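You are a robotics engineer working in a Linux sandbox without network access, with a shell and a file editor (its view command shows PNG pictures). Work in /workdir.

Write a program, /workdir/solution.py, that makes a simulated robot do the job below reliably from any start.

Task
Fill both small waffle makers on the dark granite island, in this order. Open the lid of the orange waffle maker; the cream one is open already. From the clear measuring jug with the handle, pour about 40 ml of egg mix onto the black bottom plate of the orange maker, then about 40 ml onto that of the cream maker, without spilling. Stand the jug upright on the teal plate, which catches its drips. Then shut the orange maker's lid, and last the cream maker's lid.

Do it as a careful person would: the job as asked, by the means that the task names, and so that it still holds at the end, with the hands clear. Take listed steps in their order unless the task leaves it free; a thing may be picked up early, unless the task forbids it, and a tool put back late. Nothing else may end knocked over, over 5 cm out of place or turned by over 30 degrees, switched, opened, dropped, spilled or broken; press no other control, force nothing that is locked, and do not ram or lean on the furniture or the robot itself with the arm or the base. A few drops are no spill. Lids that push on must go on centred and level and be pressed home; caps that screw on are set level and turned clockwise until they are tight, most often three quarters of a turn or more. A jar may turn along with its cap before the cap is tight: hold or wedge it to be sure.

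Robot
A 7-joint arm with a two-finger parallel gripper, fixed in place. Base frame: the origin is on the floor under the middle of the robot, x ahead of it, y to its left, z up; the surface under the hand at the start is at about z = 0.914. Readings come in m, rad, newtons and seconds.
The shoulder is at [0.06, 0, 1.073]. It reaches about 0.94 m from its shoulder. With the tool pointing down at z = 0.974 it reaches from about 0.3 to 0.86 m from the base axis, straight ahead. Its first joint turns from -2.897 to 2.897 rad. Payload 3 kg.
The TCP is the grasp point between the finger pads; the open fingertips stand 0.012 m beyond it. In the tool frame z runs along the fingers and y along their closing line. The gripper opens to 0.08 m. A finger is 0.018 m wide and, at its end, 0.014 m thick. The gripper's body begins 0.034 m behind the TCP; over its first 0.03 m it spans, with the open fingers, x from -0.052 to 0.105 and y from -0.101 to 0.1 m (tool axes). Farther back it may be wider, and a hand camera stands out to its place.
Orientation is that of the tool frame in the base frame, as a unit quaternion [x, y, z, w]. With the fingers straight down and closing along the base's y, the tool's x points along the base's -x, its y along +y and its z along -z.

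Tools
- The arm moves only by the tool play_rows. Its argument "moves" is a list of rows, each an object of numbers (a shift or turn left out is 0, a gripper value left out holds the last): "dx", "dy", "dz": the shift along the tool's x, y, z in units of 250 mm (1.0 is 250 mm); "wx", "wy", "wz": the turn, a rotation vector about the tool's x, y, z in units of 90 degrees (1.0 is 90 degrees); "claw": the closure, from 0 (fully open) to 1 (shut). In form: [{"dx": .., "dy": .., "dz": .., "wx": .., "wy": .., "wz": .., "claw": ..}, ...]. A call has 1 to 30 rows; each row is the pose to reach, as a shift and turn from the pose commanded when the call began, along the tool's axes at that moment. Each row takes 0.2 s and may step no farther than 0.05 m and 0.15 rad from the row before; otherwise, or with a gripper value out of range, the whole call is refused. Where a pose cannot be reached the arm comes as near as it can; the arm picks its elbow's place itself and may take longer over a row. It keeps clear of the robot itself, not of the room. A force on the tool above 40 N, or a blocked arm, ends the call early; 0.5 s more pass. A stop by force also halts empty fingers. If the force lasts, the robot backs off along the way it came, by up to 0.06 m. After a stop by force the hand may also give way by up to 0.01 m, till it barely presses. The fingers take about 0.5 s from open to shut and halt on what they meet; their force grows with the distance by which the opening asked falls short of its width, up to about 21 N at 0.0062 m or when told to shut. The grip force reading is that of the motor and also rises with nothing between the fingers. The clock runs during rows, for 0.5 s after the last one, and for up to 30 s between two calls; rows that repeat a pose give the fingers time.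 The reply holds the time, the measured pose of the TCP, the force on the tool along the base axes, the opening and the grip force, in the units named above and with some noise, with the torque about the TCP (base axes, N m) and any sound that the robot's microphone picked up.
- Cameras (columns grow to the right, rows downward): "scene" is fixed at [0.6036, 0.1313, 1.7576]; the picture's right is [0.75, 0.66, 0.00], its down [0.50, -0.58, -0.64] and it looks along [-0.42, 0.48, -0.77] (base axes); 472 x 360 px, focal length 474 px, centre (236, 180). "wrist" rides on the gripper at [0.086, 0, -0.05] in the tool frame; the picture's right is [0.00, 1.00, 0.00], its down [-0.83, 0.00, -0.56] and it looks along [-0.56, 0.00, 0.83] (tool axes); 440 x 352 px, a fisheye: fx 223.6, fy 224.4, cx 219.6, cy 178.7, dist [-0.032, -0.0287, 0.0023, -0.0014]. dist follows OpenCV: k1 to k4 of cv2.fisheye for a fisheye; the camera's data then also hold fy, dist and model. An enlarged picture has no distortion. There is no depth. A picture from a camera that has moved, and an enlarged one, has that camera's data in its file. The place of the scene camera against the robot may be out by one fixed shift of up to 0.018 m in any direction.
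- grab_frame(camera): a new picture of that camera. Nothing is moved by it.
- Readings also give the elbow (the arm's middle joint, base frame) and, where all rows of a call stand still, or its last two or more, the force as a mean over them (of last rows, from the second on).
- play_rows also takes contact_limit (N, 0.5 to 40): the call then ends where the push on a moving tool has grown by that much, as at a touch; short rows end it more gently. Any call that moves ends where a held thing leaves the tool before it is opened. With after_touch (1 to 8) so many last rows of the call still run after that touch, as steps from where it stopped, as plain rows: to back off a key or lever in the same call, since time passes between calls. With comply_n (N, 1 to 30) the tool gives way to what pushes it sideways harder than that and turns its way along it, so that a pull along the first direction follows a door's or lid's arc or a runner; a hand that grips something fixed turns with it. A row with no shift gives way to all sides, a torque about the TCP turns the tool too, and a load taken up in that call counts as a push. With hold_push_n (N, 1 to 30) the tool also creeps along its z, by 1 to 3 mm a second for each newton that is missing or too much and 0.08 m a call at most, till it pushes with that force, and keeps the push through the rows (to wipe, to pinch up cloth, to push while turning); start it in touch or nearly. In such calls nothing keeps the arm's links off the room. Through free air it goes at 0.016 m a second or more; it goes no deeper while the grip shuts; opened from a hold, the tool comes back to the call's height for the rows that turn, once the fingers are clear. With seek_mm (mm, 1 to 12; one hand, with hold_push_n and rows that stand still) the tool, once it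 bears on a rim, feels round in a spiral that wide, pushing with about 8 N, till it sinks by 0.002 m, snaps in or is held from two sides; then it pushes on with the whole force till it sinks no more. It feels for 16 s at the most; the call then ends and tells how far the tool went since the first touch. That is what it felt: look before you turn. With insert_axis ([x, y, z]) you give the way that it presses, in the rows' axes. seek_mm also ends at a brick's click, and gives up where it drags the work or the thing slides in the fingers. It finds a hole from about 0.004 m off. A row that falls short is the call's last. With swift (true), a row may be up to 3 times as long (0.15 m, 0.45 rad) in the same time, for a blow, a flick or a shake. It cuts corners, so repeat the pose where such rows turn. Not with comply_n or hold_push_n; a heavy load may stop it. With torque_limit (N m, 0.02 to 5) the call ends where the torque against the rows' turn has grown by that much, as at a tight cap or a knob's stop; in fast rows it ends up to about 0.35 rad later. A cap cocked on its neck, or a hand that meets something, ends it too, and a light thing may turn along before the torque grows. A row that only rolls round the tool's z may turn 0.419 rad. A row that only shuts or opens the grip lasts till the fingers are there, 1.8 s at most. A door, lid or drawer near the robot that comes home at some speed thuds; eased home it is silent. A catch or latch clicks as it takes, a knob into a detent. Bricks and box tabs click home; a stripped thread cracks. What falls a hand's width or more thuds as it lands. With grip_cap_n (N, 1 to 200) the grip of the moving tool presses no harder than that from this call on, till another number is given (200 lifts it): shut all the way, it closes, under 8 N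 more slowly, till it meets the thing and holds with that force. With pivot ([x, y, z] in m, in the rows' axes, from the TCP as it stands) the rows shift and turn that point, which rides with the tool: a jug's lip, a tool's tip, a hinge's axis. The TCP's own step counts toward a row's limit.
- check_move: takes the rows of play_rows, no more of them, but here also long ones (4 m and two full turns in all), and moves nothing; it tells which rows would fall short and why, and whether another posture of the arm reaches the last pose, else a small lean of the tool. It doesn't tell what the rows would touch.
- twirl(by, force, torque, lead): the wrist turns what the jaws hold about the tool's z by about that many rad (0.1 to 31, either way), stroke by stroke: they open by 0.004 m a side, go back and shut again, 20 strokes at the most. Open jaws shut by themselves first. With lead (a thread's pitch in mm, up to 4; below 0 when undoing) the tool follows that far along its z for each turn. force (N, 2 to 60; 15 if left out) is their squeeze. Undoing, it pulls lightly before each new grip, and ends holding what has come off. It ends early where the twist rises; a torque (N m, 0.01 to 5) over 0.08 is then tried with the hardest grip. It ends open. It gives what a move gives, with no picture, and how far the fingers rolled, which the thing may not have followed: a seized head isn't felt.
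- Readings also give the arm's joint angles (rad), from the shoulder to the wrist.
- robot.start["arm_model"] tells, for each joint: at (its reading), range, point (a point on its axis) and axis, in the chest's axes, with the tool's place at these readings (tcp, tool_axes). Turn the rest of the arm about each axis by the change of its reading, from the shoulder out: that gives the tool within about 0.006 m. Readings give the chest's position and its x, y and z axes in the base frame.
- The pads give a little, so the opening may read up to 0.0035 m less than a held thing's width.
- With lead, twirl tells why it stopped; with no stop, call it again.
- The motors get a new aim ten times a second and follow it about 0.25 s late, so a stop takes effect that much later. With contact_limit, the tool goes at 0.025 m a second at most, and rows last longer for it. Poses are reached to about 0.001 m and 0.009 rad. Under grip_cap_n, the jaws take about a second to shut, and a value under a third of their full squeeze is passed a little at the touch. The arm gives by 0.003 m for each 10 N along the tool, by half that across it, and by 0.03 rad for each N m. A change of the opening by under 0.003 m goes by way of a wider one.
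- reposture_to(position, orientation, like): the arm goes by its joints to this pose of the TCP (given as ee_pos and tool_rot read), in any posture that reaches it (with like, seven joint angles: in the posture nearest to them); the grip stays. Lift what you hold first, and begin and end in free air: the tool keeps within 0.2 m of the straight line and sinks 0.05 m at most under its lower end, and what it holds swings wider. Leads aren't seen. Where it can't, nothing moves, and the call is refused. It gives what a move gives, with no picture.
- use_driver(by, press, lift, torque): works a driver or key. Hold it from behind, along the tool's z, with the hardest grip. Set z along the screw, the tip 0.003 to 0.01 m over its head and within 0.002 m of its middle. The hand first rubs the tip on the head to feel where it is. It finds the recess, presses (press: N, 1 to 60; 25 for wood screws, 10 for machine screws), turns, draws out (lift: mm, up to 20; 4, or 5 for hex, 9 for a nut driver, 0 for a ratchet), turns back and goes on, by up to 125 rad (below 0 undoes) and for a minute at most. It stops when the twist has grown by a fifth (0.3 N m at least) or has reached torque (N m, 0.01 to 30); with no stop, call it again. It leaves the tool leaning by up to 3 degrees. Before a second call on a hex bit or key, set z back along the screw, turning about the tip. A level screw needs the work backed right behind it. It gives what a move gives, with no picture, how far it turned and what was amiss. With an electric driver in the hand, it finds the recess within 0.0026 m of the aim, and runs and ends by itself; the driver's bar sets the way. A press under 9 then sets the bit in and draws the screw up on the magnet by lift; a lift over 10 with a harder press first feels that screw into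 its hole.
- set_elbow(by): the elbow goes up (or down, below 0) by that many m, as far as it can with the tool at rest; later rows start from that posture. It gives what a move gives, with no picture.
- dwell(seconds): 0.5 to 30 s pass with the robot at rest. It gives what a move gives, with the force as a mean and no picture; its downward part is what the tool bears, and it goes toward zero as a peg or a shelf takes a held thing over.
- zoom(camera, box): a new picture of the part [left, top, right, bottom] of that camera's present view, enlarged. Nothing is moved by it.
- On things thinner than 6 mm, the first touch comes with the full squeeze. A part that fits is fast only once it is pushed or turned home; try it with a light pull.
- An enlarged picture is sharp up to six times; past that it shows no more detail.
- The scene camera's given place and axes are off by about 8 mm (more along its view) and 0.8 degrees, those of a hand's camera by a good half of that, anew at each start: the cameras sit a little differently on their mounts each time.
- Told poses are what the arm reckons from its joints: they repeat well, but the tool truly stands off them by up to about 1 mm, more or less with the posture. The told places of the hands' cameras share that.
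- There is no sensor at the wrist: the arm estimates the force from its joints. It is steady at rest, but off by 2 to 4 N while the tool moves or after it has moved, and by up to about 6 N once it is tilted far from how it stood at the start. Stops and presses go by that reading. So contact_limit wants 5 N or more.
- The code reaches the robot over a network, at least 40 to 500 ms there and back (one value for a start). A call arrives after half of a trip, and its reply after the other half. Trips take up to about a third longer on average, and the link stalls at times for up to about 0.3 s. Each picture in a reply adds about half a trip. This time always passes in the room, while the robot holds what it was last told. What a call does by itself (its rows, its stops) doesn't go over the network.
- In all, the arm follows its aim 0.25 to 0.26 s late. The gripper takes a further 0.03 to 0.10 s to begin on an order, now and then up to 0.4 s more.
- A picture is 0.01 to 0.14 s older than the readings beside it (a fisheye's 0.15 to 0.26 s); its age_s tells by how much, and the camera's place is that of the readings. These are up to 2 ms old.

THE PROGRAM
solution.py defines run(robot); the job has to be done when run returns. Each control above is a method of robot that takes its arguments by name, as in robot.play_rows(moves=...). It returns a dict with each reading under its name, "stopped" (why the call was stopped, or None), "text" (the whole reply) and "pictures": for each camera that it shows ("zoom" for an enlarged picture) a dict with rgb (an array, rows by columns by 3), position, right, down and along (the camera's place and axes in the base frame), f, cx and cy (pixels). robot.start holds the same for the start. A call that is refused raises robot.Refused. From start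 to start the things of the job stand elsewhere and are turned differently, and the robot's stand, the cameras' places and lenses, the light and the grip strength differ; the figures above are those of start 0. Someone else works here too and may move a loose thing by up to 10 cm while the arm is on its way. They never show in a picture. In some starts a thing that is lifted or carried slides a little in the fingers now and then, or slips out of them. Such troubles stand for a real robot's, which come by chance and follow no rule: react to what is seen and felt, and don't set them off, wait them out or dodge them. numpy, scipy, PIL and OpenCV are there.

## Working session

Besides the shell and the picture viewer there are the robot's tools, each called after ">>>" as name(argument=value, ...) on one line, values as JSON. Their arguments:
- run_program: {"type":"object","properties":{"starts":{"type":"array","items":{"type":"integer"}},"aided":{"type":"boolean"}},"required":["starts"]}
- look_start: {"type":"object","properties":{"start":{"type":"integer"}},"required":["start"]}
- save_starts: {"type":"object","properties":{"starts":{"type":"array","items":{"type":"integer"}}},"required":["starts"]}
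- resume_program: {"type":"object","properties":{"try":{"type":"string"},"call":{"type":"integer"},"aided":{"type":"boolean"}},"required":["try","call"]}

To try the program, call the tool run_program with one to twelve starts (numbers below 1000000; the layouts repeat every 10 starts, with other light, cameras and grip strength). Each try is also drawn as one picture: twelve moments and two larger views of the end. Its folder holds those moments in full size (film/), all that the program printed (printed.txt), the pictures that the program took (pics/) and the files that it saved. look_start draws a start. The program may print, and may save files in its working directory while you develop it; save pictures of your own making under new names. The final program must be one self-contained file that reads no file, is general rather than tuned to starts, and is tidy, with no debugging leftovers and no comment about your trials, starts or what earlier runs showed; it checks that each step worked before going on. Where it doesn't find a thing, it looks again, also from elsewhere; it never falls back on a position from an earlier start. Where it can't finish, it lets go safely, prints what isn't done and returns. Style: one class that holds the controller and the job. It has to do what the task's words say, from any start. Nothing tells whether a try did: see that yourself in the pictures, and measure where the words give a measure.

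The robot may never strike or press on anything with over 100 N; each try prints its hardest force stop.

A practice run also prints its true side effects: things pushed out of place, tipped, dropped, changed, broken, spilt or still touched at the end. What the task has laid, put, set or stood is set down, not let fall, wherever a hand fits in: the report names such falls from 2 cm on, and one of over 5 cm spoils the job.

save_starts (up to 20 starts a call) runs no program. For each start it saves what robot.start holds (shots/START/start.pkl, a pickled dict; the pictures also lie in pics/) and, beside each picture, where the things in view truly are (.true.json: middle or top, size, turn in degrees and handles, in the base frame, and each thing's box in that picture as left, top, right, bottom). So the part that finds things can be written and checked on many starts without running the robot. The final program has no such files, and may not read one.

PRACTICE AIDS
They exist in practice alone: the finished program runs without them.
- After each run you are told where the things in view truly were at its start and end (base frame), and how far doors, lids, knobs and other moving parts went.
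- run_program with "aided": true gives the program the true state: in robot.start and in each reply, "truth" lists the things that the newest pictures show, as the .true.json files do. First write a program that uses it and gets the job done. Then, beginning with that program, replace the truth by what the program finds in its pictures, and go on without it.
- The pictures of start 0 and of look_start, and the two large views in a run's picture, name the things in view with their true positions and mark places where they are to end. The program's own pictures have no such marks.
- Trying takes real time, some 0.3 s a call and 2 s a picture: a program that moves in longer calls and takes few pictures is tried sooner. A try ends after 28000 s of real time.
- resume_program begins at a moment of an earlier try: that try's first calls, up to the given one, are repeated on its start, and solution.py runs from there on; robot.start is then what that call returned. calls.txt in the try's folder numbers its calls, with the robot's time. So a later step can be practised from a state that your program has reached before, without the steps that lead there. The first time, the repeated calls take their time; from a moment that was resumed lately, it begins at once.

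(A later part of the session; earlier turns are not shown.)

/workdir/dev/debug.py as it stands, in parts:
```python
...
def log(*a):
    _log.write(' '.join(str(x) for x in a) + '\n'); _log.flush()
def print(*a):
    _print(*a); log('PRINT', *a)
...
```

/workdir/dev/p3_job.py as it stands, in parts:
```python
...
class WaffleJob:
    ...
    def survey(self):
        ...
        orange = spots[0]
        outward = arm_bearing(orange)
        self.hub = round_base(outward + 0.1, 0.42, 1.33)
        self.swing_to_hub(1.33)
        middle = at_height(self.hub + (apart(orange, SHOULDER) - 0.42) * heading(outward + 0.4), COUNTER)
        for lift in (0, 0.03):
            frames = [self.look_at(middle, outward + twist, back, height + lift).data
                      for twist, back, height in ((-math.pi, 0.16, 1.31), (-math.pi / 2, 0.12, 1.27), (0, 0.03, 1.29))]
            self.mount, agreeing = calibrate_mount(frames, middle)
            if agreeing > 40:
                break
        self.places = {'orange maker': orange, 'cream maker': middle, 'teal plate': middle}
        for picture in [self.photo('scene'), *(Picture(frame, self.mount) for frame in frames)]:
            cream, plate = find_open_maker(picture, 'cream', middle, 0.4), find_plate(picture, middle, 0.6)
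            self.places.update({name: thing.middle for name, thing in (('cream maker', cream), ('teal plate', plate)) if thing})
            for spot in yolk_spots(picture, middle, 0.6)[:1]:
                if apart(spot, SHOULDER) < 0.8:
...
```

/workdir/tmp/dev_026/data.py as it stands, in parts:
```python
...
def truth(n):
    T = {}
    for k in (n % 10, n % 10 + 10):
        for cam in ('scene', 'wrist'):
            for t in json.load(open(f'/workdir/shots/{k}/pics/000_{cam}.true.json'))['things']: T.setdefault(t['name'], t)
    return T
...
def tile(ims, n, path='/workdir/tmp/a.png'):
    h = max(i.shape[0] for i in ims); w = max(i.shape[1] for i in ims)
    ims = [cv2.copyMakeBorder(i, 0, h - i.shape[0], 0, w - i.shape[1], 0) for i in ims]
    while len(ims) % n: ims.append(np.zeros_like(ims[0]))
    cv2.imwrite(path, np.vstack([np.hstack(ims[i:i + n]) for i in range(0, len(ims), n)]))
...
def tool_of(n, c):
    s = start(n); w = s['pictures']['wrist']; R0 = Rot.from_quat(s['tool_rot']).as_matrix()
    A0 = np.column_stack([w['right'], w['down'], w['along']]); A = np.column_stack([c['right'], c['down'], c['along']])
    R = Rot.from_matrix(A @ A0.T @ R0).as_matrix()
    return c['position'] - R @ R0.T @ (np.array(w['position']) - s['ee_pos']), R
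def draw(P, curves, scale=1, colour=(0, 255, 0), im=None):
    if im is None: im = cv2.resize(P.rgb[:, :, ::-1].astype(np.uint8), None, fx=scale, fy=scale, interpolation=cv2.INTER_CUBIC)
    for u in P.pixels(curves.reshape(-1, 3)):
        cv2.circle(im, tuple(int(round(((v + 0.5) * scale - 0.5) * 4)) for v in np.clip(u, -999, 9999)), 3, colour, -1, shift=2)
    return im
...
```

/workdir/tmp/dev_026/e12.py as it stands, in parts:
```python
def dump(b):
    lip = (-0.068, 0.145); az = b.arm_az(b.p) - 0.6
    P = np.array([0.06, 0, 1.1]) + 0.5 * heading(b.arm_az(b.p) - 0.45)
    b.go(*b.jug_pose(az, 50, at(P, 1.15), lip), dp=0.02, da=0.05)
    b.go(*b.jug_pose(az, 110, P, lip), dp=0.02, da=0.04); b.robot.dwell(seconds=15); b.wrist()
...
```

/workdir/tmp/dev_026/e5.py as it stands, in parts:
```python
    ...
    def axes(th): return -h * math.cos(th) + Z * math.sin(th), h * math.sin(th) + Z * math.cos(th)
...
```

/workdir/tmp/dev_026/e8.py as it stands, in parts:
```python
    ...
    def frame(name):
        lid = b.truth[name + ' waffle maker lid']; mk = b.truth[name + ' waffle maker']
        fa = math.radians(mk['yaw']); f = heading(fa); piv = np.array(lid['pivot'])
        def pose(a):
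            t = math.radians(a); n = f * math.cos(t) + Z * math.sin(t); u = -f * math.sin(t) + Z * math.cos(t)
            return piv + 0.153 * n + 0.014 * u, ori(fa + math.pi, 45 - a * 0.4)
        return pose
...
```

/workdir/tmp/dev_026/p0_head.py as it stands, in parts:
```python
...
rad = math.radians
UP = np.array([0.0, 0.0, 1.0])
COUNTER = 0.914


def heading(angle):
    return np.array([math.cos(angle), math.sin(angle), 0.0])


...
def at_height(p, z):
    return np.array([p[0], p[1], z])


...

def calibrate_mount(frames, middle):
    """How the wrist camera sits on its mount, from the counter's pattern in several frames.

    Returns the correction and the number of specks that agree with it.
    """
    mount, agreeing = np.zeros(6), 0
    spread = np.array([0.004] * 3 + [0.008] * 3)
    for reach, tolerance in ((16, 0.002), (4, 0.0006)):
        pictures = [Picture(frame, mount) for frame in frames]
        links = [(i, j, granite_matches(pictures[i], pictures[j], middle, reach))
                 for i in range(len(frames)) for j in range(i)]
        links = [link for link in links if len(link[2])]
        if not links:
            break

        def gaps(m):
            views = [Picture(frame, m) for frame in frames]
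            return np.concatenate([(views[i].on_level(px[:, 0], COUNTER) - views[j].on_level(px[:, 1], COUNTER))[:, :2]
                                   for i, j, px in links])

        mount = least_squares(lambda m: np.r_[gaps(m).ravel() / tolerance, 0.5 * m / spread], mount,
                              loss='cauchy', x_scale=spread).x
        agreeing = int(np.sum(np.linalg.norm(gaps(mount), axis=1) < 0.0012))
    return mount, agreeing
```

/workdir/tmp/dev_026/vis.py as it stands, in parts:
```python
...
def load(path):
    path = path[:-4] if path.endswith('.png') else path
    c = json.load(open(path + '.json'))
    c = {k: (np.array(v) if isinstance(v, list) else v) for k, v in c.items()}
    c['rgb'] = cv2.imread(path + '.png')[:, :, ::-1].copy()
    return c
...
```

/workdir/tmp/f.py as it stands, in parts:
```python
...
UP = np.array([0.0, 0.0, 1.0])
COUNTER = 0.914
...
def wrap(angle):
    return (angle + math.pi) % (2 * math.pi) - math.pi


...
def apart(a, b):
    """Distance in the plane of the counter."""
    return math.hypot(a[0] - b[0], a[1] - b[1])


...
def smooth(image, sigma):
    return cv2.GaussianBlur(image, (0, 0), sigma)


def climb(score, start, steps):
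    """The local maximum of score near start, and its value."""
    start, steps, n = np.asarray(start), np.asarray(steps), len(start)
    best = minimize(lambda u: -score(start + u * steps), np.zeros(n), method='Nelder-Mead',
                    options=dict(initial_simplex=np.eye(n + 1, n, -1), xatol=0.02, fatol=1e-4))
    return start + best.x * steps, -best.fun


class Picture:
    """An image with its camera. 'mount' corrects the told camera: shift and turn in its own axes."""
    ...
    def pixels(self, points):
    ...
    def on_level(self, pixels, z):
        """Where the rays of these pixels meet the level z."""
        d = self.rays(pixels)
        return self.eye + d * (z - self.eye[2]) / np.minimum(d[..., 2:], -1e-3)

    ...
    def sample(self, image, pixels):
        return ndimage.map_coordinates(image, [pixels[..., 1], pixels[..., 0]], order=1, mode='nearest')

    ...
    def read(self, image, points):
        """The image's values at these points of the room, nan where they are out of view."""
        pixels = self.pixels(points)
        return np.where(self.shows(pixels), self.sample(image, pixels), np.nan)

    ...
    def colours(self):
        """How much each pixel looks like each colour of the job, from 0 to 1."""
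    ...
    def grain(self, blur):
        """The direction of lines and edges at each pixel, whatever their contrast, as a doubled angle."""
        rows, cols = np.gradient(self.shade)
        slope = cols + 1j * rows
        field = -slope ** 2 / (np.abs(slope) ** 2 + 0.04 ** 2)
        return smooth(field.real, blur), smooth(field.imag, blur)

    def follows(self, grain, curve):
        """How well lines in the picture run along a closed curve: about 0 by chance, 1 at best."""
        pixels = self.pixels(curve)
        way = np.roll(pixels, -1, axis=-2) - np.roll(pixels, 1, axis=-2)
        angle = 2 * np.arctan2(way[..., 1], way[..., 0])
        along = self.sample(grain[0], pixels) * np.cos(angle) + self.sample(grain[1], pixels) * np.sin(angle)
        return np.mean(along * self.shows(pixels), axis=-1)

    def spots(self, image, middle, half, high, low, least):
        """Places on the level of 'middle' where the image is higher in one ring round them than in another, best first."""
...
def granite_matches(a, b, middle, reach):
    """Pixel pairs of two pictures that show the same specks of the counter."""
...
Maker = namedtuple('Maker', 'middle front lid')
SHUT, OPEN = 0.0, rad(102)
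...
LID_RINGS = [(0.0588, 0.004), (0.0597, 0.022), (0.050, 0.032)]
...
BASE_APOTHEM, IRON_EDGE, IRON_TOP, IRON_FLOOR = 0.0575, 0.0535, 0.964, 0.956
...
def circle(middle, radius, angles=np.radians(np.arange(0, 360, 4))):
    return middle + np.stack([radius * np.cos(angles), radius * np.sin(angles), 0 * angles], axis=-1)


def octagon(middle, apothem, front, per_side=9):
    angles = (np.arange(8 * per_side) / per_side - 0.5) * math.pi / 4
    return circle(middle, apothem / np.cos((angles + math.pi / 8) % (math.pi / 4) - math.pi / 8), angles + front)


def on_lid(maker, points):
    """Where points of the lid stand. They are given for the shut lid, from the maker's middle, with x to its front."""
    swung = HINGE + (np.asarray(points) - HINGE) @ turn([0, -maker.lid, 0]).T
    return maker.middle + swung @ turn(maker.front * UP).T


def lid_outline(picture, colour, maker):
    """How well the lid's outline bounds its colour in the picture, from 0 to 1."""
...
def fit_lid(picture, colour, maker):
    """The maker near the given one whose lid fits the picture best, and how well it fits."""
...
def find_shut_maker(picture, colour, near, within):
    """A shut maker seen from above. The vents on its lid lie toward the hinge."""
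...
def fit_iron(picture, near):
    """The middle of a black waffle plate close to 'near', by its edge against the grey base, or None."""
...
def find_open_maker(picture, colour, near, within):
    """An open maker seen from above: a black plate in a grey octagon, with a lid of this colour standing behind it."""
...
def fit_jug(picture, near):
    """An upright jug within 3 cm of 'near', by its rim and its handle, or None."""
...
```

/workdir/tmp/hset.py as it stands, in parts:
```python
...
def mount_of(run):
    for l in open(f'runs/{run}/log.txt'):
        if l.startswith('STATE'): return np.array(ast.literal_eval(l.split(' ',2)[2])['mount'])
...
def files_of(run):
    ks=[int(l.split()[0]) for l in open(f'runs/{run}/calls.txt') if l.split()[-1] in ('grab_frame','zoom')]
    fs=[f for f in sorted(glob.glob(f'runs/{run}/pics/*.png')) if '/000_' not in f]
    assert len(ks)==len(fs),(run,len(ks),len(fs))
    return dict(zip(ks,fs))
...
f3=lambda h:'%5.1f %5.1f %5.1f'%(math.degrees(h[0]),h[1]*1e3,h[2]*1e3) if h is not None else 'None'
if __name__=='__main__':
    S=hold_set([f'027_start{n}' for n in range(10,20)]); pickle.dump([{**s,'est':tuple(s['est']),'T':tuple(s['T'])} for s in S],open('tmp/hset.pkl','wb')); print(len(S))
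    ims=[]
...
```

View /workdir/tmp/a.png

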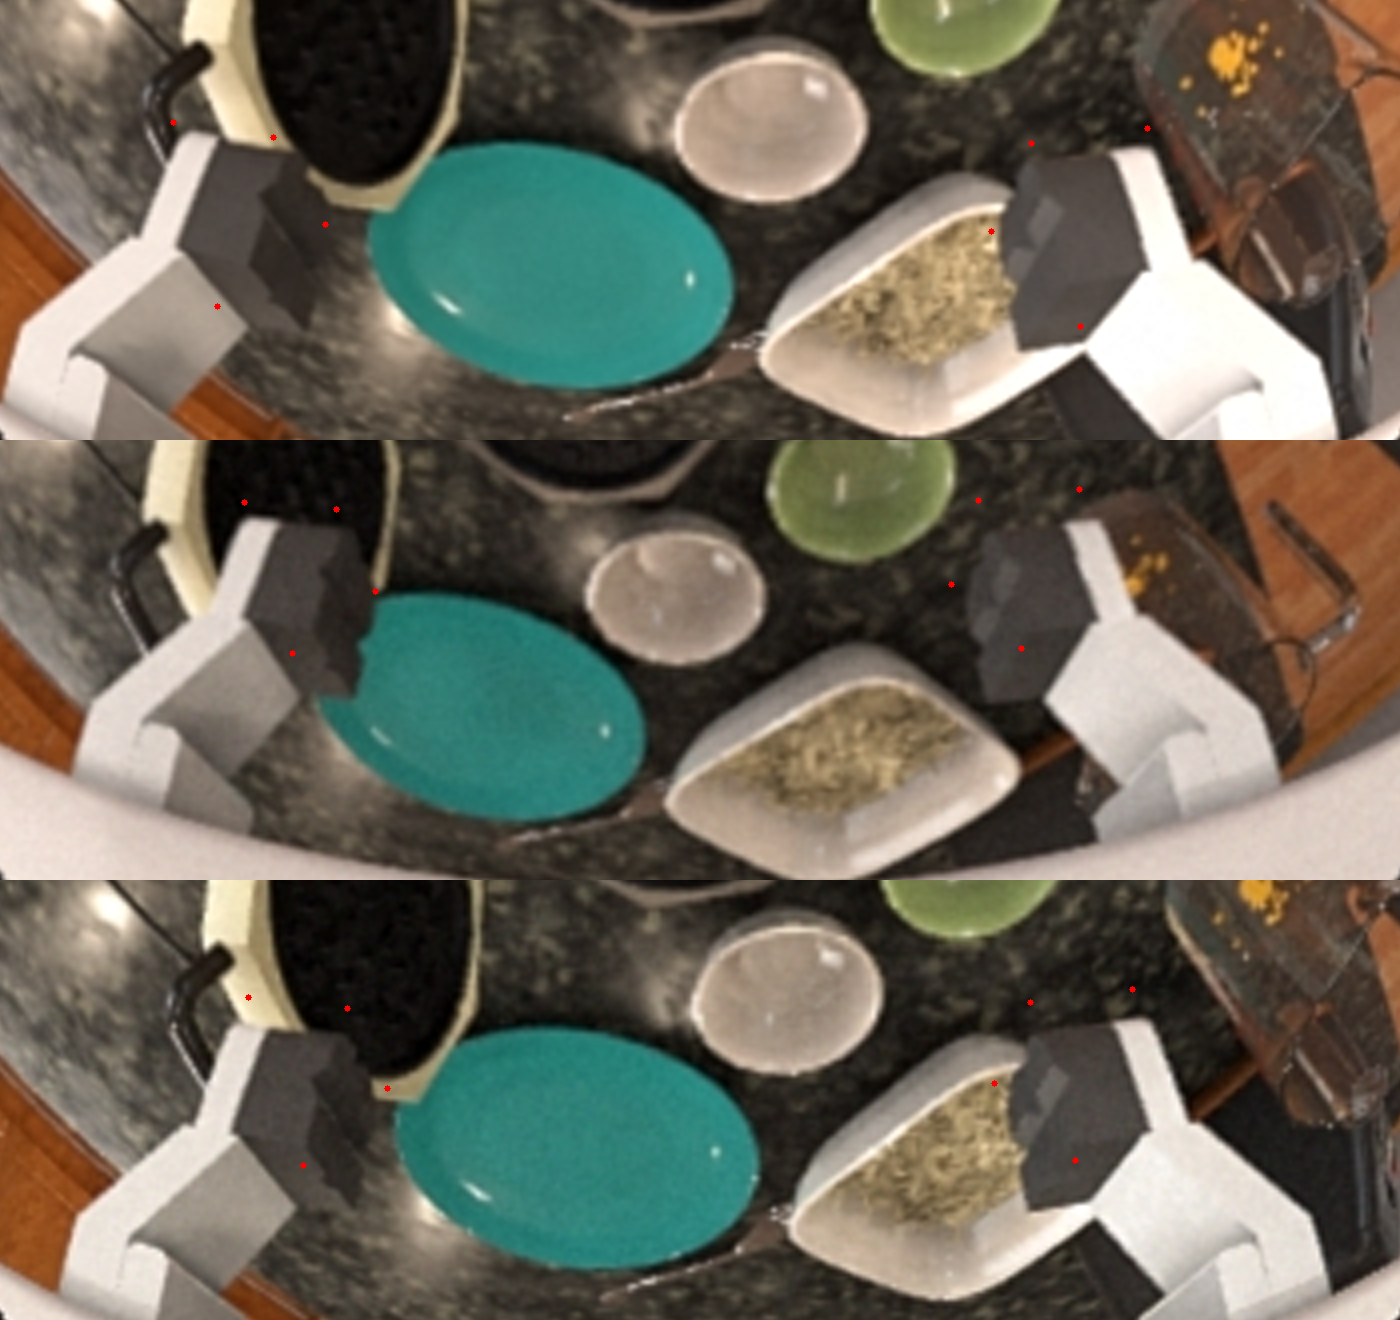

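```bash
cd /workdir; cat > tmp/f2.py <<'E'
import sys; sys.path.insert(0,'tmp')
from hset import *
def pad_corner(picture, image, position, axes, side, C):
    corner = np.array([C[0], side*C[1], C[2]])
    t = np.linspace(0.001, 0.011, 11)[:, None]
    border = np.concatenate([corner + t * [0, -0.05*side, 1], corner + t * [-1, 0, 0]])
    across = np.repeat([[0, side * 0.0006, 0], [0, 0, -0.0008]], len(t), axis=0)
    white, dark, tip = (picture.pixels(position + points @ axes.T) for points in (border + across, border - across, corner))
    def contrast(shift):
        shift = np.asarray(shift)[..., None, :]
        return np.mean(np.sqrt(np.maximum(picture.sample(image, white + shift) - picture.sample(image, dark + shift), 0)), axis=-1)
    shifts = np.mgrid[-30:31, -30:31].reshape(2, -1).T
    sc=contrast(shifts)
    shift, score = climb(contrast, shifts[sc.argmax()].astype(float), [0.5, 0.5])
    return tip + shift, score, sc[np.linalg.norm(shifts-shift,axis=1)>7].max(), white+shift, dark+shift
if __name__=='__main__':
  D=[]; ims=[]
  for n in range(10,20):
    run=f'027_start{n}'; F=files_of(run); M=mount_of(run)
    k0=int(re.search(r'\[(\d+) \d+s\] calibrate',open(f'runs/{run}/log.txt').read())[1])
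    ks=[k for k in F if 'wrist' in F[k] and k<=k0][-3:]
    frames=[load(F[k]) for k in ks]; p,R=tool_of(n,frames[-1]); P=Picture(frames[-1])
    image=np.mean([Picture(f).grey for f in frames],axis=0); image=smooth(image,0.6)
    res=[pad_corner(P,image,p,R,s,(0.009,0.0505,-0.008)) for s in (1,-1)]
    print(n,[(r[0].round(1),round(r[1],1),round(r[2],1)) for r in res])
    # held jug: fingers at gap 0.022
    S=[s for s in pickle.load(open('tmp/hset.pkl','rb')) if s['run']==run and 'dist' in s['c']][1]
    P2=Picture(S['c']); res2=[pad_corner(P2,smooth(P2.grey,0.6),S['p'],S['R'],s,(0.009,0.0505-0.029,-0.008)) for s in (1,-1)]
    print('   ',[(r[0].round(1),round(r[1],1),round(r[2],1)) for r in res2])
    D.append(dict(n=n,frames=frames,p=p,R=R,M=M,px=np.array([r[0] for r in res]),px2=np.array([r[0] for r in res2])))
    if n in (10,13,16):
      for img,rr in ((image,res),(P2.grey,res2)):
        im=cv2.cvtColor(cv2.resize(img.astype(np.uint8),None,fx=6,fy=6,interpolation=cv2.INTER_CUBIC),cv2.COLOR_GRAY2BGR)
        for r in rr:
            for u in [r[0],*r[3],*r[4]]: cv2.circle(im,tuple(int((v+0.5)*6) for v in u),2,(0,0,255),-1)
        for r in rr:
            x,y=(r[0]*6).astype(int); ims.append(im[y-190:y+140,x-160:x+160])
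  pickle.dump(D,open('tmp/fing.pkl','wb')); tile(ims,4)
E
python3 tmp/f2.py
```

```text
10 [(array([332.5, 284. ]), np.float64(10.4), np.float32(5.8)), (array([ 88.6, 279.2]), np.float64(10.0), np.float32(5.2))]
    [(array([262.5, 290.7]), np.float64(7.2), np.float32(5.7)), (array([152. , 288.7]), np.float64(7.7), np.float32(5.8))]
11 [(array([345.1, 279.9]), np.float64(10.6), np.float32(5.2)), (array([104.1, 280.8]), np.float64(9.6), np.float32(5.8))]
    [(array([280.2, 287.3]), np.float64(8.7), np.float32(6.0)), (array([171.2, 287.6]), np.float64(8.3), np.float32(5.5))]
12 [(array([337.5, 261.4]), np.float64(9.6), np.float32(5.1)), (array([115. , 263.2]), np.float64(8.8), np.float32(4.8))]
    [(array([277.6, 266.8]), np.float64(8.8), np.float32(5.4)), (array([178.6, 266.7]), np.float64(8.0), np.float32(5.6))]
13 [(array([332.7, 263.5]), np.float64(9.7), np.float32(5.0)), (array([ 99.9, 262.2]), np.float64(9.5), np.float32(4.9))]
    [(array([267.5, 268.3]), np.float64(9.0), np.float32(5.2)), (array([163.3, 268.4]), np.float64(8.9), np.float32(5.4))]
14 [(array([323. , 274.2]), np.float64(10.6), np.float32(5.7)), (array([ 99. , 271.3]), np.float64(10.2), np.float32(4.9))]
    [(array([259.2, 277.2]), np.float64(9.3), np.float32(6.1)), (array([159.2, 278.4]), np.float64(9.8), np.float32(5.7))]
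15 [(array([332.5, 280.1]), np.float64(10.4), np.float32(5.4)), (array([102.1, 280.2]), np.float64(9.9), np.float32(5.2))]
    [(array([268.2, 286.2]), np.float64(9.0), np.float32(5.7)), (array([165.1, 286.4]), np.float64(8.9), np.float32(5.6))]
16 [(array([319.6, 263.3]), np.float64(9.7), np.float32(5.2)), (array([105. , 262.6]), np.float64(9.4), np.float32(4.7))]
    [(array([258.4, 267.5]), np.float64(8.6), np.float32(5.0)), (array([163.7, 267.4]), np.float64(8.8), np.float32(5.7))]
17 [(array([332.3, 259.2]), np.float64(11.5), np.float32(5.8)), (array([117.4, 260.8]), np.float64(10.5), np.float32(5.6))]
    [(array([273. , 263.9]), np.float64(10.4), np.float32(6.7)), (array([178.4, 264.3]), np.float64(9.5), np.float32(5.9))]
18 [(array([342.2, 263.1]), np.float64(10.8), np.float32(5.5)), (array([110.9, 264.1]), np.float64(10.0), np.float32(5.0))]
    [(array([279.8, 268.5]), np.float64(9.5), np.float32(6.0)), (array([176.3, 268.6]), np.float64(8.8), np.float32(6.2))]
19 [(array([335.4, 271.2]), np.float64(10.0), np.float32(5.1)), (array([109.4, 271.8]), np.float64(9.2), np.float32(4.8))]
    [(array([273.9, 277.3]), np.float64(8.2), np.float32(5.5)), (array([173.1, 276.7]), np.float64(7.9), np.float32(4.9))]
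```

View /workdir/tmp/a.png

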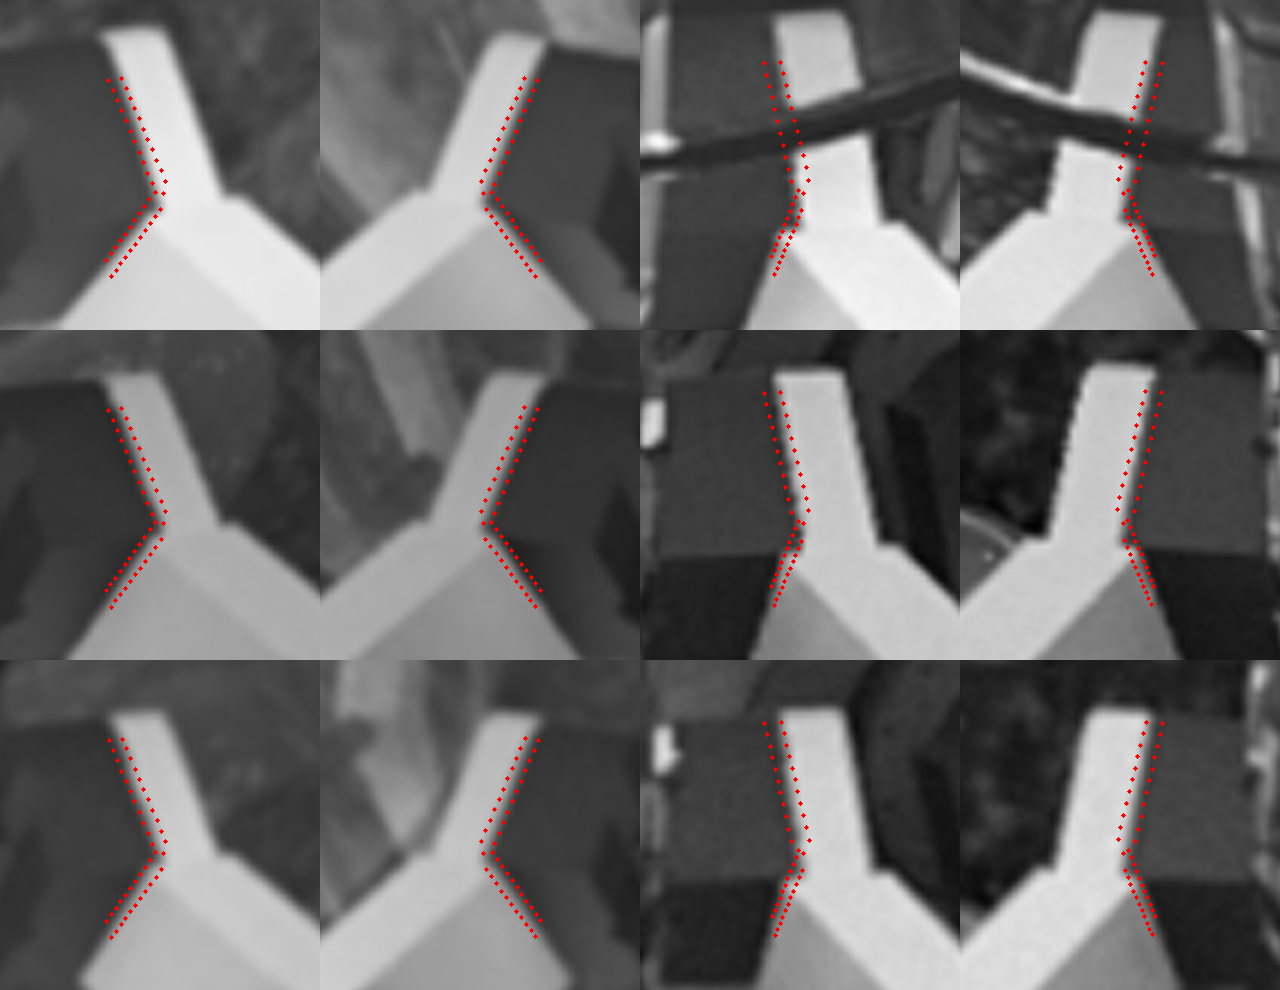

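```bash
cd /workdir; cat > tmp/f3.py <<'E'
import sys; sys.path.insert(0,'tmp')
from hset import *
D=pickle.load(open('tmp/fing.pkl','rb'))
for d in D:
    Ps=[Picture(f,d['M']) for f in d['frames']]; P=Picture(d['frames'][0]); d['middle']=P.on_level(P.centre,COUNTER)
    d['links']=[(i,j,granite_matches(Ps[i],Ps[j],d['middle'],4)) for i in range(3) for j in range(i)]
def gaps(d,m):
    v=[Picture({**f,'rgb':np.zeros((2,2,3))},m) for f in d['frames']]
    return np.concatenate([(v[i].on_level(px[:,0],COUNTER)-v[j].on_level(px[:,1],COUNTER))[:,:2] for i,j,px in d['links'] if len(px)]),v[-1]
def res(d,m,C,second=True):
    g,P=gaps(d,m); S=np.array([[1,1,1],[1,-1,1]])
    r=[g.ravel()/0.0006,5*(P.pixels(d['p']+(C*S)@d['R'].T)-d['px']).ravel()/0.3]
    if second:
        e=(P.pixels(d['p']+((C-[0,0.02905,0])*S)@d['R'].T)-d['px2'])[:,0]; r.append([5*(e[0]-e[1])/0.5])
    return np.concatenate(r)
x0=np.r_[0.009,0.0505,-0.008,np.concatenate([d['M'] for d in D])]
f=lambda x:np.concatenate([res(d,x[3+6*k:9+6*k],x[:3]) for k,d in enumerate(D)])
r=least_squares(f,x0,loss='soft_l1',x_scale=0.003)
np.set_printoptions(precision=2,suppress=True,linewidth=150)
print('C',r.x[:3]*1e3)
for k,d in enumerate(D):
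    m=r.x[3+6*k:9+6*k]; g0=np.linalg.norm(gaps(d,d['M'])[0],axis=1); g1=np.linalg.norm(gaps(d,m)[0],axis=1)
    print(d['n'],len(g0),'old',d['M']*1e3,'new',m*1e3,'median gap mm %.2f -> %.2f'%(np.median(g0)*1e3,np.median(g1)*1e3),res(d,m,r.x[:3])[-5:]/5)
pickle.dump({d['n']:r.x[3+6*k:9+6*k] for k,d in enumerate(D)},open('tmp/mounts27.pkl','wb'))
E
time python3 tmp/f3.py
```

```text
C [ 9.35 49.25 -6.2 ]
10 600 old [  7.22  -3.05  12.01   3.83 -11.46   9.73] new [ 6.05 -3.05  7.77  3.98 -8.46  0.98] median gap mm 0.33 -> 0.39 [-6.76  0.26 -0.56  0.26 -2.49]
11 627 old [  0.18  -4.65   7.04 -10.6  -12.61  16.84] new [-1.68 -4.19  6.96 -9.72 -8.03  3.66] median gap mm 0.33 -> 0.37 [-5.42 -0.02 -1.96  1.8  -1.56]
12 724 old [-2.65  1.04 -0.06 -1.19 -1.15  7.13] new [-4.08  1.27 -3.78 -0.77  2.29 -1.64] median gap mm 0.66 -> 0.67 [-0.53 -0.87 -2.33  0.18  0.5 ]
13 727 old [ 3.52  2.55  2.74 -3.47 -5.08  7.98] new [ 2.84  2.48  0.53 -3.62 -3.35  3.57] median gap mm 0.40 -> 0.42 [-4.07 -0.68 -3.5   0.18  0.28]
14 674 old [ 4.13 -3.58 -2.73  0.08  3.71 -3.35] new [ 3.93 -3.31 -2.    0.68  4.06 -4.09] median gap mm 0.44 -> 0.47 [-1.12  1.22 -0.05  0.04 -0.96]
15 714 old [ 2.57 -5.44  0.66  1.67 -1.83 12.73] new [ 2.25 -5.17  2.72  2.21 -1.14  9.39] median gap mm 0.38 -> 0.40 [-0.09 -0.15  0.04  2.92 -0.11]
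16 636 old [  5.76  -1.27  -7.36 -10.95   4.28  24.05] new [  3.27  -1.42  -7.12 -11.05  10.47   6.09] median gap mm 0.37 -> 0.41 [-2.99 -1.18 -2.92  0.01  0.19]
17 549 old [ -3.18   1.02 -10.97  -0.28  -5.76  -8.29] new [-3.03  0.94 -8.46 -0.37 -6.23 -4.67] median gap mm 0.42 -> 0.44 [-1.99  0.06 -0.07 -4.57  0.21]
18 580 old [ -2.05   2.31   2.74  -0.14 -12.11  -1.14] new [ -2.59   1.87   0.19  -1.06 -10.82  -4.6 ] median gap mm 0.39 -> 0.44 [-0.03 -0.22 -0.83 -0.79  0.32]
19 674 old [-1.24 -2.05  0.26  3.74  3.03  1.34] new [-2.42 -2.05 -1.05  3.79  5.78 -5.48] median gap mm 0.39 -> 0.42 [-0.92  0.05 -1.96 -0.14  0.11]
real	0m20.022s
user	0m26.311s
sys	0m0.469s
```

```bash
cd /workdir; python3 - <<'E'
p='tmp/f3.py'; s=open(p).read()
s=s.replace("r=[g.ravel()/0.0006,","g=g.ravel()/0.0006; g=np.sign(g)*np.sqrt(np.log1p(g**2)); r=[g,").replace("loss='soft_l1',","").replace("5*(P","8*(P").replace("[-5:]/5","[-5:]/8*0.3")
open(p,'w').write(s)
E
time python3 tmp/f3.py
```

```text
C [ 9.32 49.26 -6.02]
10 600 old [  7.22  -3.05  12.01   3.83 -11.46   9.73] new [ 5.06 -2.81  8.54  4.46 -6.14 -2.72] median gap mm 0.33 -> 0.43 [-0.03  0.03 -0.03  0.01 -0.06]
11 627 old [  0.18  -4.65   7.04 -10.6  -12.61  16.84] new [-2.91 -3.94  7.51 -9.32 -4.94 -3.35] median gap mm 0.33 -> 0.44 [-0.02  0.01 -0.03  0.02 -0.07]
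12 724 old [-2.65  1.04 -0.06 -1.19 -1.15  7.13] new [-4.55  1.01 -3.81 -1.42  3.42 -4.3 ] median gap mm 0.66 -> 0.68 [-0.01 -0.02 -0.03  0.   -0.  ]
13 727 old [ 3.52  2.55  2.74 -3.47 -5.08  7.98] new [ 1.82  2.34  0.73 -3.99 -0.91 -0.65] median gap mm 0.40 -> 0.45 [-0.05 -0.01 -0.02  0.    0.09]
14 674 old [ 4.13 -3.58 -2.73  0.08  3.71 -3.35] new [ 3.89 -3.26 -1.73  0.71  4.22 -2.78] median gap mm 0.44 -> 0.45 [-0.    0.03 -0.02 -0.01 -0.1 ]
15 714 old [ 2.57 -5.44  0.66  1.67 -1.83 12.73] new [ 1.87 -5.08  2.79  2.39 -0.15  4.2 ] median gap mm 0.38 -> 0.41 [-0.01 -0.02  0.01  0.03 -0.01]
16 636 old [  5.76  -1.27  -7.36 -10.95   4.28  24.05] new [  2.33  -1.67  -6.95 -11.66  12.83   1.75] median gap mm 0.37 -> 0.42 [-0.02 -0.01 -0.01 -0.    0.05]
17 549 old [ -3.18   1.02 -10.97  -0.28  -5.76  -8.29] new [-2.8   0.55 -7.93 -1.12 -7.01  2.15] median gap mm 0.42 -> 0.51 [-0.05  0.01  0.01 -0.04  0.15]
18 580 old [ -2.05   2.31   2.74  -0.14 -12.11  -1.14] new [ -2.65   1.64   0.29  -1.62 -10.68  -4.11] median gap mm 0.39 -> 0.45 [-0.   -0.01 -0.02 -0.03  0.02]
19 674 old [-1.24 -2.05  0.26  3.74  3.03  1.34] new [-2.79 -2.23 -0.99  3.31  6.69 -6.57] median gap mm 0.39 -> 0.42 [-0.01  0.01 -0.03 -0.02 -0.03]
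real	0m10.009s
user	0m12.044s
sys	0m0.476s
```

```bash
cd /workdir; python3 - <<'E'
p='dev/p0_head.py'; s=open(p).read()
a=s.index('def calibrate_mount')
s=s[:a]+'''def find_pad_corner(picture, image, corner, axes):
    """The pixel of a dark finger pad's corner against the white finger. 'corner' is given in the tool's 'axes'."""
    outward = np.sign(corner[1] - (picture.eye @ axes)[1])
    along = np.linspace(0.001, 0.011, 11)[:, None]
    border = corner + np.concatenate([along * [0, -0.05 * outward, 1], along * [-1, 0, 0]])
    across = np.repeat([[0, 0.0006 * outward, 0], [0, 0, -0.0008]], len(along), axis=0)
    white, dark, pixel = (picture.pixels(points @ axes.T) for points in (border + across, border - across, corner))

    def contrast(shift):
        step = picture.sample(image, white + shift[..., None, :]) - picture.sample(image, dark + shift[..., None, :])
        return np.sqrt(np.maximum(step, 0)).mean(axis=-1)

    shifts = np.mgrid[-35.0:36, -35.0:36].reshape(2, -1).T
    return pixel + climb(contrast, shifts[contrast(shifts).argmax()], [0.5, 0.5])[0]


def calibrate_mount(frames, middle, position, axes):
    """How the wrist camera sits on its mount, from the counter's pattern and the open fingers in several frames.

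    The tool's pose is that of the last frame. Returns the correction and the number of specks that agree with it.
    """
    mount, agreeing = np.zeros(6), 0
    spread = np.array([0.004] * 3 + [0.006] * 3)
    corners = position @ axes + PAD_CORNERS
    blend = smooth(np.mean([Picture(frame).grey for frame in frames], axis=0), 0.6)
    pads = [find_pad_corner(Picture(frames[-1]), blend, corner, axes) for corner in corners]
    for reach, tolerance in ((16, 0.002), (4, 0.0006)):
        pictures = [Picture(frame, mount) for frame in frames]
        links = [(i, j, granite_matches(pictures[i], pictures[j], middle, reach))
                 for i in range(len(frames)) for j in range(i)]
        links = [link for link in links if len(link[2])]
        if not links:
            break

        def gaps(m):
            views = [Picture(frame, m) for frame in frames]
            return np.concatenate([(views[i].on_level(px[:, 0], COUNTER) - views[j].on_level(px[:, 1], COUNTER))[:, :2]
                                   for i, j, px in links])

        def misses(m):
            specks = gaps(m).ravel() / tolerance
            fingers = (Picture(frames[-1], m).pixels(corners @ axes.T) - pads).ravel()
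            return np.r_[np.sign(specks) * np.sqrt(np.log1p(specks ** 2)), 20 * fingers, m / spread]

        mount = least_squares(misses, mount, x_scale=spread).x
        agreeing = int(np.sum(np.linalg.norm(gaps(mount), axis=1) < 0.0012))
    return mount, agreeing
'''
s=s.replace("COUNTER = 0.914\n","COUNTER = 0.914\nPAD_CORNERS = np.array([[0.0093, 0.04925, -0.006], [0.0093, -0.04925, -0.006]])\n")
open(p,'w').write(s)
p='dev/p3_job.py'; s=open(p).read()
s=s.replace("calibrate_mount(frames, middle)","calibrate_mount(frames, middle, self.position, self.axes)")
open(p,'w').write(s)
E
cat > tmp/f4.py <<'E'
import sys; sys.path.insert(0,'tmp')
from hset import *
np.set_printoptions(precision=1,suppress=True,linewidth=150)
D=pickle.load(open('tmp/fing.pkl','rb')); N={}
for d in D:
    P=Picture(d['frames'][0]); t=time.time(); m,a=calibrate_mount(d['frames'],P.on_level(P.centre,COUNTER),d['p'],d['R']); N[d['n']]=m
    run=f"027_start{d['n']}"; F=files_of(run); log=open(f'runs/{run}/log.txt').read(); T=truth(d['n']); o=[]
    k=int(re.search(r'\[(\d+) \d+s\] locate Maker.*orange',log)[1]); tm=T['orange waffle maker']; c=np.array(tm['centre'])+0.0115*heading(rad(tm['yaw']))
    kc=int(re.search(r'\[(\d+) \d+s\] locate Maker.*cream',log)[1]); tc=T['cream waffle maker']; cc=np.array(tc['centre'])+0.0115*heading(rad(tc['yaw']))
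    kj=[int(x) for x in re.findall(r'\[(\d+) \d+s\] fit_jug Jug',log)][:2]; tj=T['measuring jug']; cj=at_height(np.array(tj['centre'])-0.0145*heading(rad(tj['yaw'])),COUNTER)
    for M in (d['M'],m):
        e=[(find_shut_maker(Picture(load(F[k]),M),'orange',c,0.2).middle-c)[:2],(find_open_maker(Picture(load(F[kc]),M),'cream',cc,0.2).middle-cc)[:2]]+[(fit_jug(Picture(load(F[q]),M),cj).middle-cj)[:2] for q in kj]
        o.append(np.linalg.norm(e,axis=1)*1e3)
    print(d['n'],m*1e3,a,'old',o[0],'new',o[1])
pickle.dump(N,open('tmp/mounts27.pkl','wb'))
E
time python3 tmp/f4.py
```

```text
10 [ 5.1 -2.7  8.5  4.6 -6.3 -2.3] 517 old [1.7 1.5 0.8 2.3] new [2.2 1.6 0.4 0.2]
11 [-2.9 -3.9  7.4 -9.1 -5.  -3. ] 547 old [0.9 0.9 1.  2.8] new [1.4 0.8 1.6 0.9]
12 [-4.5  1.1 -3.9 -1.2  3.4 -4.4] 613 old [0.2 0.3 0.8 2.1] new [0.6 0.3 1.2 0.6]
13 [ 1.9  2.4  0.7 -3.8 -1.  -0.6] 633 old [1.2 1.5 1.  2. ] new [1.  1.6 0.8 1. ]
14 [ 3.9 -3.2 -1.8  0.9  4.3 -3.2] 499 old [2.5 2.1 1.8 1.2] new [2.5 2.1 1.9 1.7]
15 [ 1.9 -5.   2.7  2.5 -0.3  4.8] 623 old [1.2 1.4 0.9 1.5] new [1.  1.3 0.8 1.1]
16 [  2.3  -1.6  -7.1 -11.4  12.9   1.5] 547 old [2.5 0.1 1.2 3.4] new [1.9 0.3 1.  0.4]
17 [-2.8  0.7 -8.  -0.9 -6.9  1.2] 486 old [1.4 1.7 1.  3.3] new [1.8 2.  1.3 2. ]
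18 [ -2.6   1.8   0.2  -1.4 -10.7  -4. ] 508 old [0.7 1.5 1.6 1.9] new [0.9 1.5 1.2 0.6]Traceback (most recent call last):
  File "/workdir/tmp/f4.py", line 12, in <module>
    e=[(find_shut_maker(Picture(load(F[k]),M),'orange',c,0.2).middle-c)[:2],(find_open_maker(Picture(load(F[kc]),M),'cream',cc,0.2).middle-cc)[:2]]+[(fit_jug(Picture(load(F[q]),M),cj).middle-cj)[:2] for q in kj]
                                                                             ^^^^^^^^^^^^^^^^^^^^^^^^^^^^^^^^^^^^^^^^^^^^^^^^^^^^^^^^^^^^^
AttributeError: 'NoneType' object has no attribute 'middle'

real	0m31.647s
user	0m31.710s
sys	0m1.222s
```

```bash
cd /workdir; cat > tmp/f5.py <<'E'
import sys; sys.path.insert(0,'tmp')
from hset import *
D=pickle.load(open('tmp/fing.pkl','rb')); N={}
for d in D:
    P=Picture(d['frames'][0]); N[d['n']]=calibrate_mount(d['frames'],P.on_level(P.centre,COUNTER),d['p'],d['R'])[0]
pickle.dump(N,open('tmp/mounts27.pkl','wb'))
for d in D:
  n=d['n']; run=f"027_start{n}"; F=files_of(run); log=open(f'runs/{run}/log.txt').read(); T=truth(n)
  kc=int(re.search(r'\[(\d+) \d+s\] locate Maker.*cream',log)[1]); tc=T['cream waffle maker']; cc=np.array(tc['centre'])+0.0115*heading(rad(tc['yaw']))
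  for M in (d['M'],N[n])[(n!=19):]:
    picture=Picture(load(F[kc]),M)
    image = np.minimum(picture.shade, math.log(150)); grain = picture.grain(1.2); turns = np.radians(np.arange(0, 45, 0.25))
    sp=picture.spots(image, at_height(cc, IRON_TOP), 0.2, (0.054, 0.058), (0.044, 0.052), 0.05)[:10]
    k=np.argmin([apart(s,cc) for s in sp]); spot=sp[k]
    middle=fit_iron(picture,spot)
    if middle is None: print(n,'no iron',k,apart(spot,cc)); continue
    side = max(turns, key=lambda front: picture.follows(grain, octagon(middle, BASE_APOTHEM, front)))
    maker = max((Maker(middle, wrap(side + k * math.pi / 4), OPEN) for k in range(8)), key=lambda m: lid_outline(picture, 'cream', m))
    fitted, score = fit_lid(picture, 'cream', maker)
    print(n,k,round(apart(middle,cc),4),round(math.degrees(maker.front),1),tc['yaw'],'score %.2f'%score,round(apart(fitted.middle, middle),4))
    if n==19: im=draw(picture,on_lid(fitted,np.concatenate([octagon(z * UP, a, 0, 2) for a, z in LID_RINGS])),2); tile([im],1)
E
python3 tmp/f5.py
```

```text
10 2 0.0016 -120.0 -120.0 score 0.30 0.0152
11 1 0.0008 -163.8 -165.0 score 0.40 0.0061
12 1 0.0003 -120.0 -120.0 score 0.35 0.009
13 2 0.0016 -119.7 -120.0 score 0.49 0.0016
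14 2 0.0021 -119.7 -120.0 score 0.34 0.0003
15 0 0.0013 -120.0 -120.0 score 0.33 0.0015
16 1 0.0003 -119.3 -120.0 score 0.31 0.0071
17 1 0.002 -164.2 -165.0 score 0.28 0.0094
18 1 0.0015 -121.0 -120.0 score 0.29 0.0082
19 2 0.0007 -120.8 -120.0 score 0.26 0.0126
19 2 0.0008 -120.2 -120.0 score 0.25 0.0105
```

View /workdir/tmp/a.png

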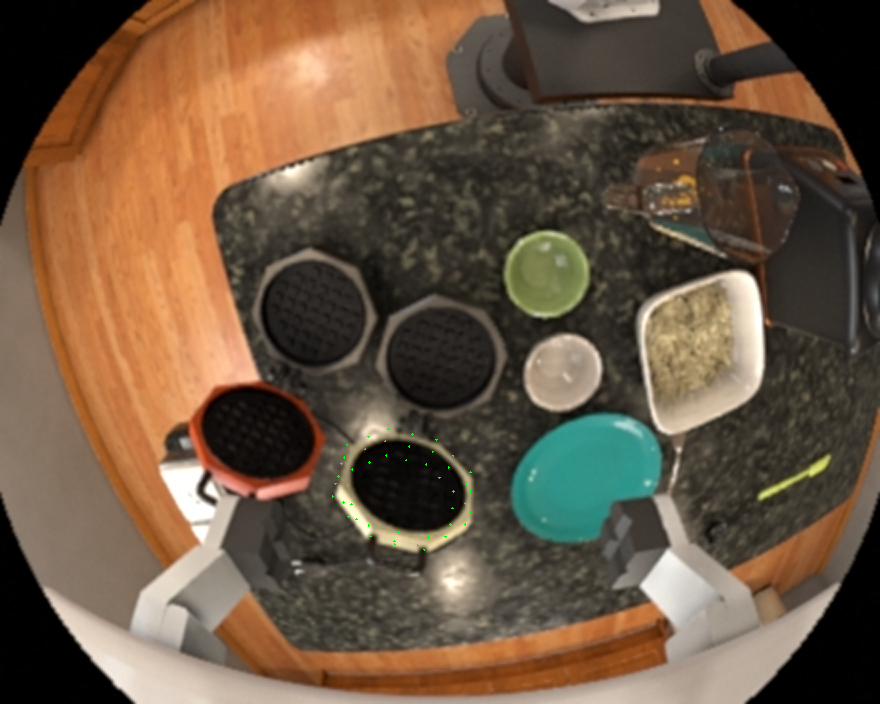

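```bash
cd /workdir; cat > tmp/f6.py <<'E'
import sys; sys.path.insert(0,'tmp')
from hset import *
N=pickle.load(open('tmp/mounts27.pkl','rb'))
np.set_printoptions(precision=2,suppress=True,linewidth=150)
rows=[]
for n in range(10,20):
  run=f"027_start{n}"; F=files_of(run); log=open(f'runs/{run}/log.txt').read()
  ks=sorted(F)
  for k,kind,x,y,fr,rest in re.findall(r'\[(\d+) \d+s\] (locate|approach) Maker\(([-\d.]+),([-\d.]+),([-\d.]+),lid 102\)(.*)',log):
    k=max(q for q in ks if q<=int(k) and 'wrist' in F[q]); P=Picture(load(F[k]),N[n]); T=truth(n)
    mid=fit_iron(P,np.array([float(x),float(y),IRON_TOP])); col='orange' if apart(mid,T['orange waffle maker']['centre'])<0.05 else 'cream'; other='orange' if col=='cream' else 'cream'
    m=Maker(mid,rad(float(fr)),OPEN)
    def ring(c,m,aps=(0.054,0.0555,0.057,0.0585),z=0.004):
        return np.nan_to_num(P.read(P.colours[c],on_lid(m,np.array([octagon(z*UP,a,0,3) for a in aps])))).max(axis=0).mean()
    def ring2(c,m):
        inner=np.nan_to_num(P.read(P.colours[c],on_lid(m,octagon(0.004*UP,0.04,0,3))))
        return ring(c,m)-inner.mean()
    rows.append((n,kind,col,ring2(col,m),max(ring2(col,m._replace(front=m.front+j*math.pi/4)) for j in range(1,8)),max(ring2(other,m._replace(front=m.front+j*math.pi/4)) for j in range(8)),lid_outline(P,col,m)))
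for kind in ('locate','approach'):
  for col in ('orange','cream'):
    a=np.array([r[3:] for r in rows if r[1]==kind and r[2]==col]); print(kind,col,len(a),'true',np.sort(a[:,0])[:5],'wrong turn',np.sort(a[:,1])[-3:],'wrong colour',np.sort(a[:,2])[-3:],'old',np.sort(a[:,3])[:3])
E
python3 tmp/f6.py
```

```text
locate orange 16 true [0.95 0.98 0.98 0.99 0.99] wrong turn [0.05 0.06 0.08] wrong colour [0.23 0.23 0.25] old [0.34 0.4  0.4 ]
locate cream 16 true [0.99 0.99 1.   1.   1.  ] wrong turn [0.14 0.16 0.18] wrong colour [0.15 0.16 0.19] old [0.13 0.13 0.15]
approach orange 8 true [0.5  0.5  0.54 0.62 0.62] wrong turn [0.04 0.04 0.04] wrong colour [0.06 0.07 0.11] old [0.15 0.18 0.2 ]
approach cream 8 true [0.44 0.49 0.5  0.5  0.52] wrong turn [0.2  0.21 0.22] wrong colour [0.   0.01 0.03] old [0.09 0.13 0.14]
```

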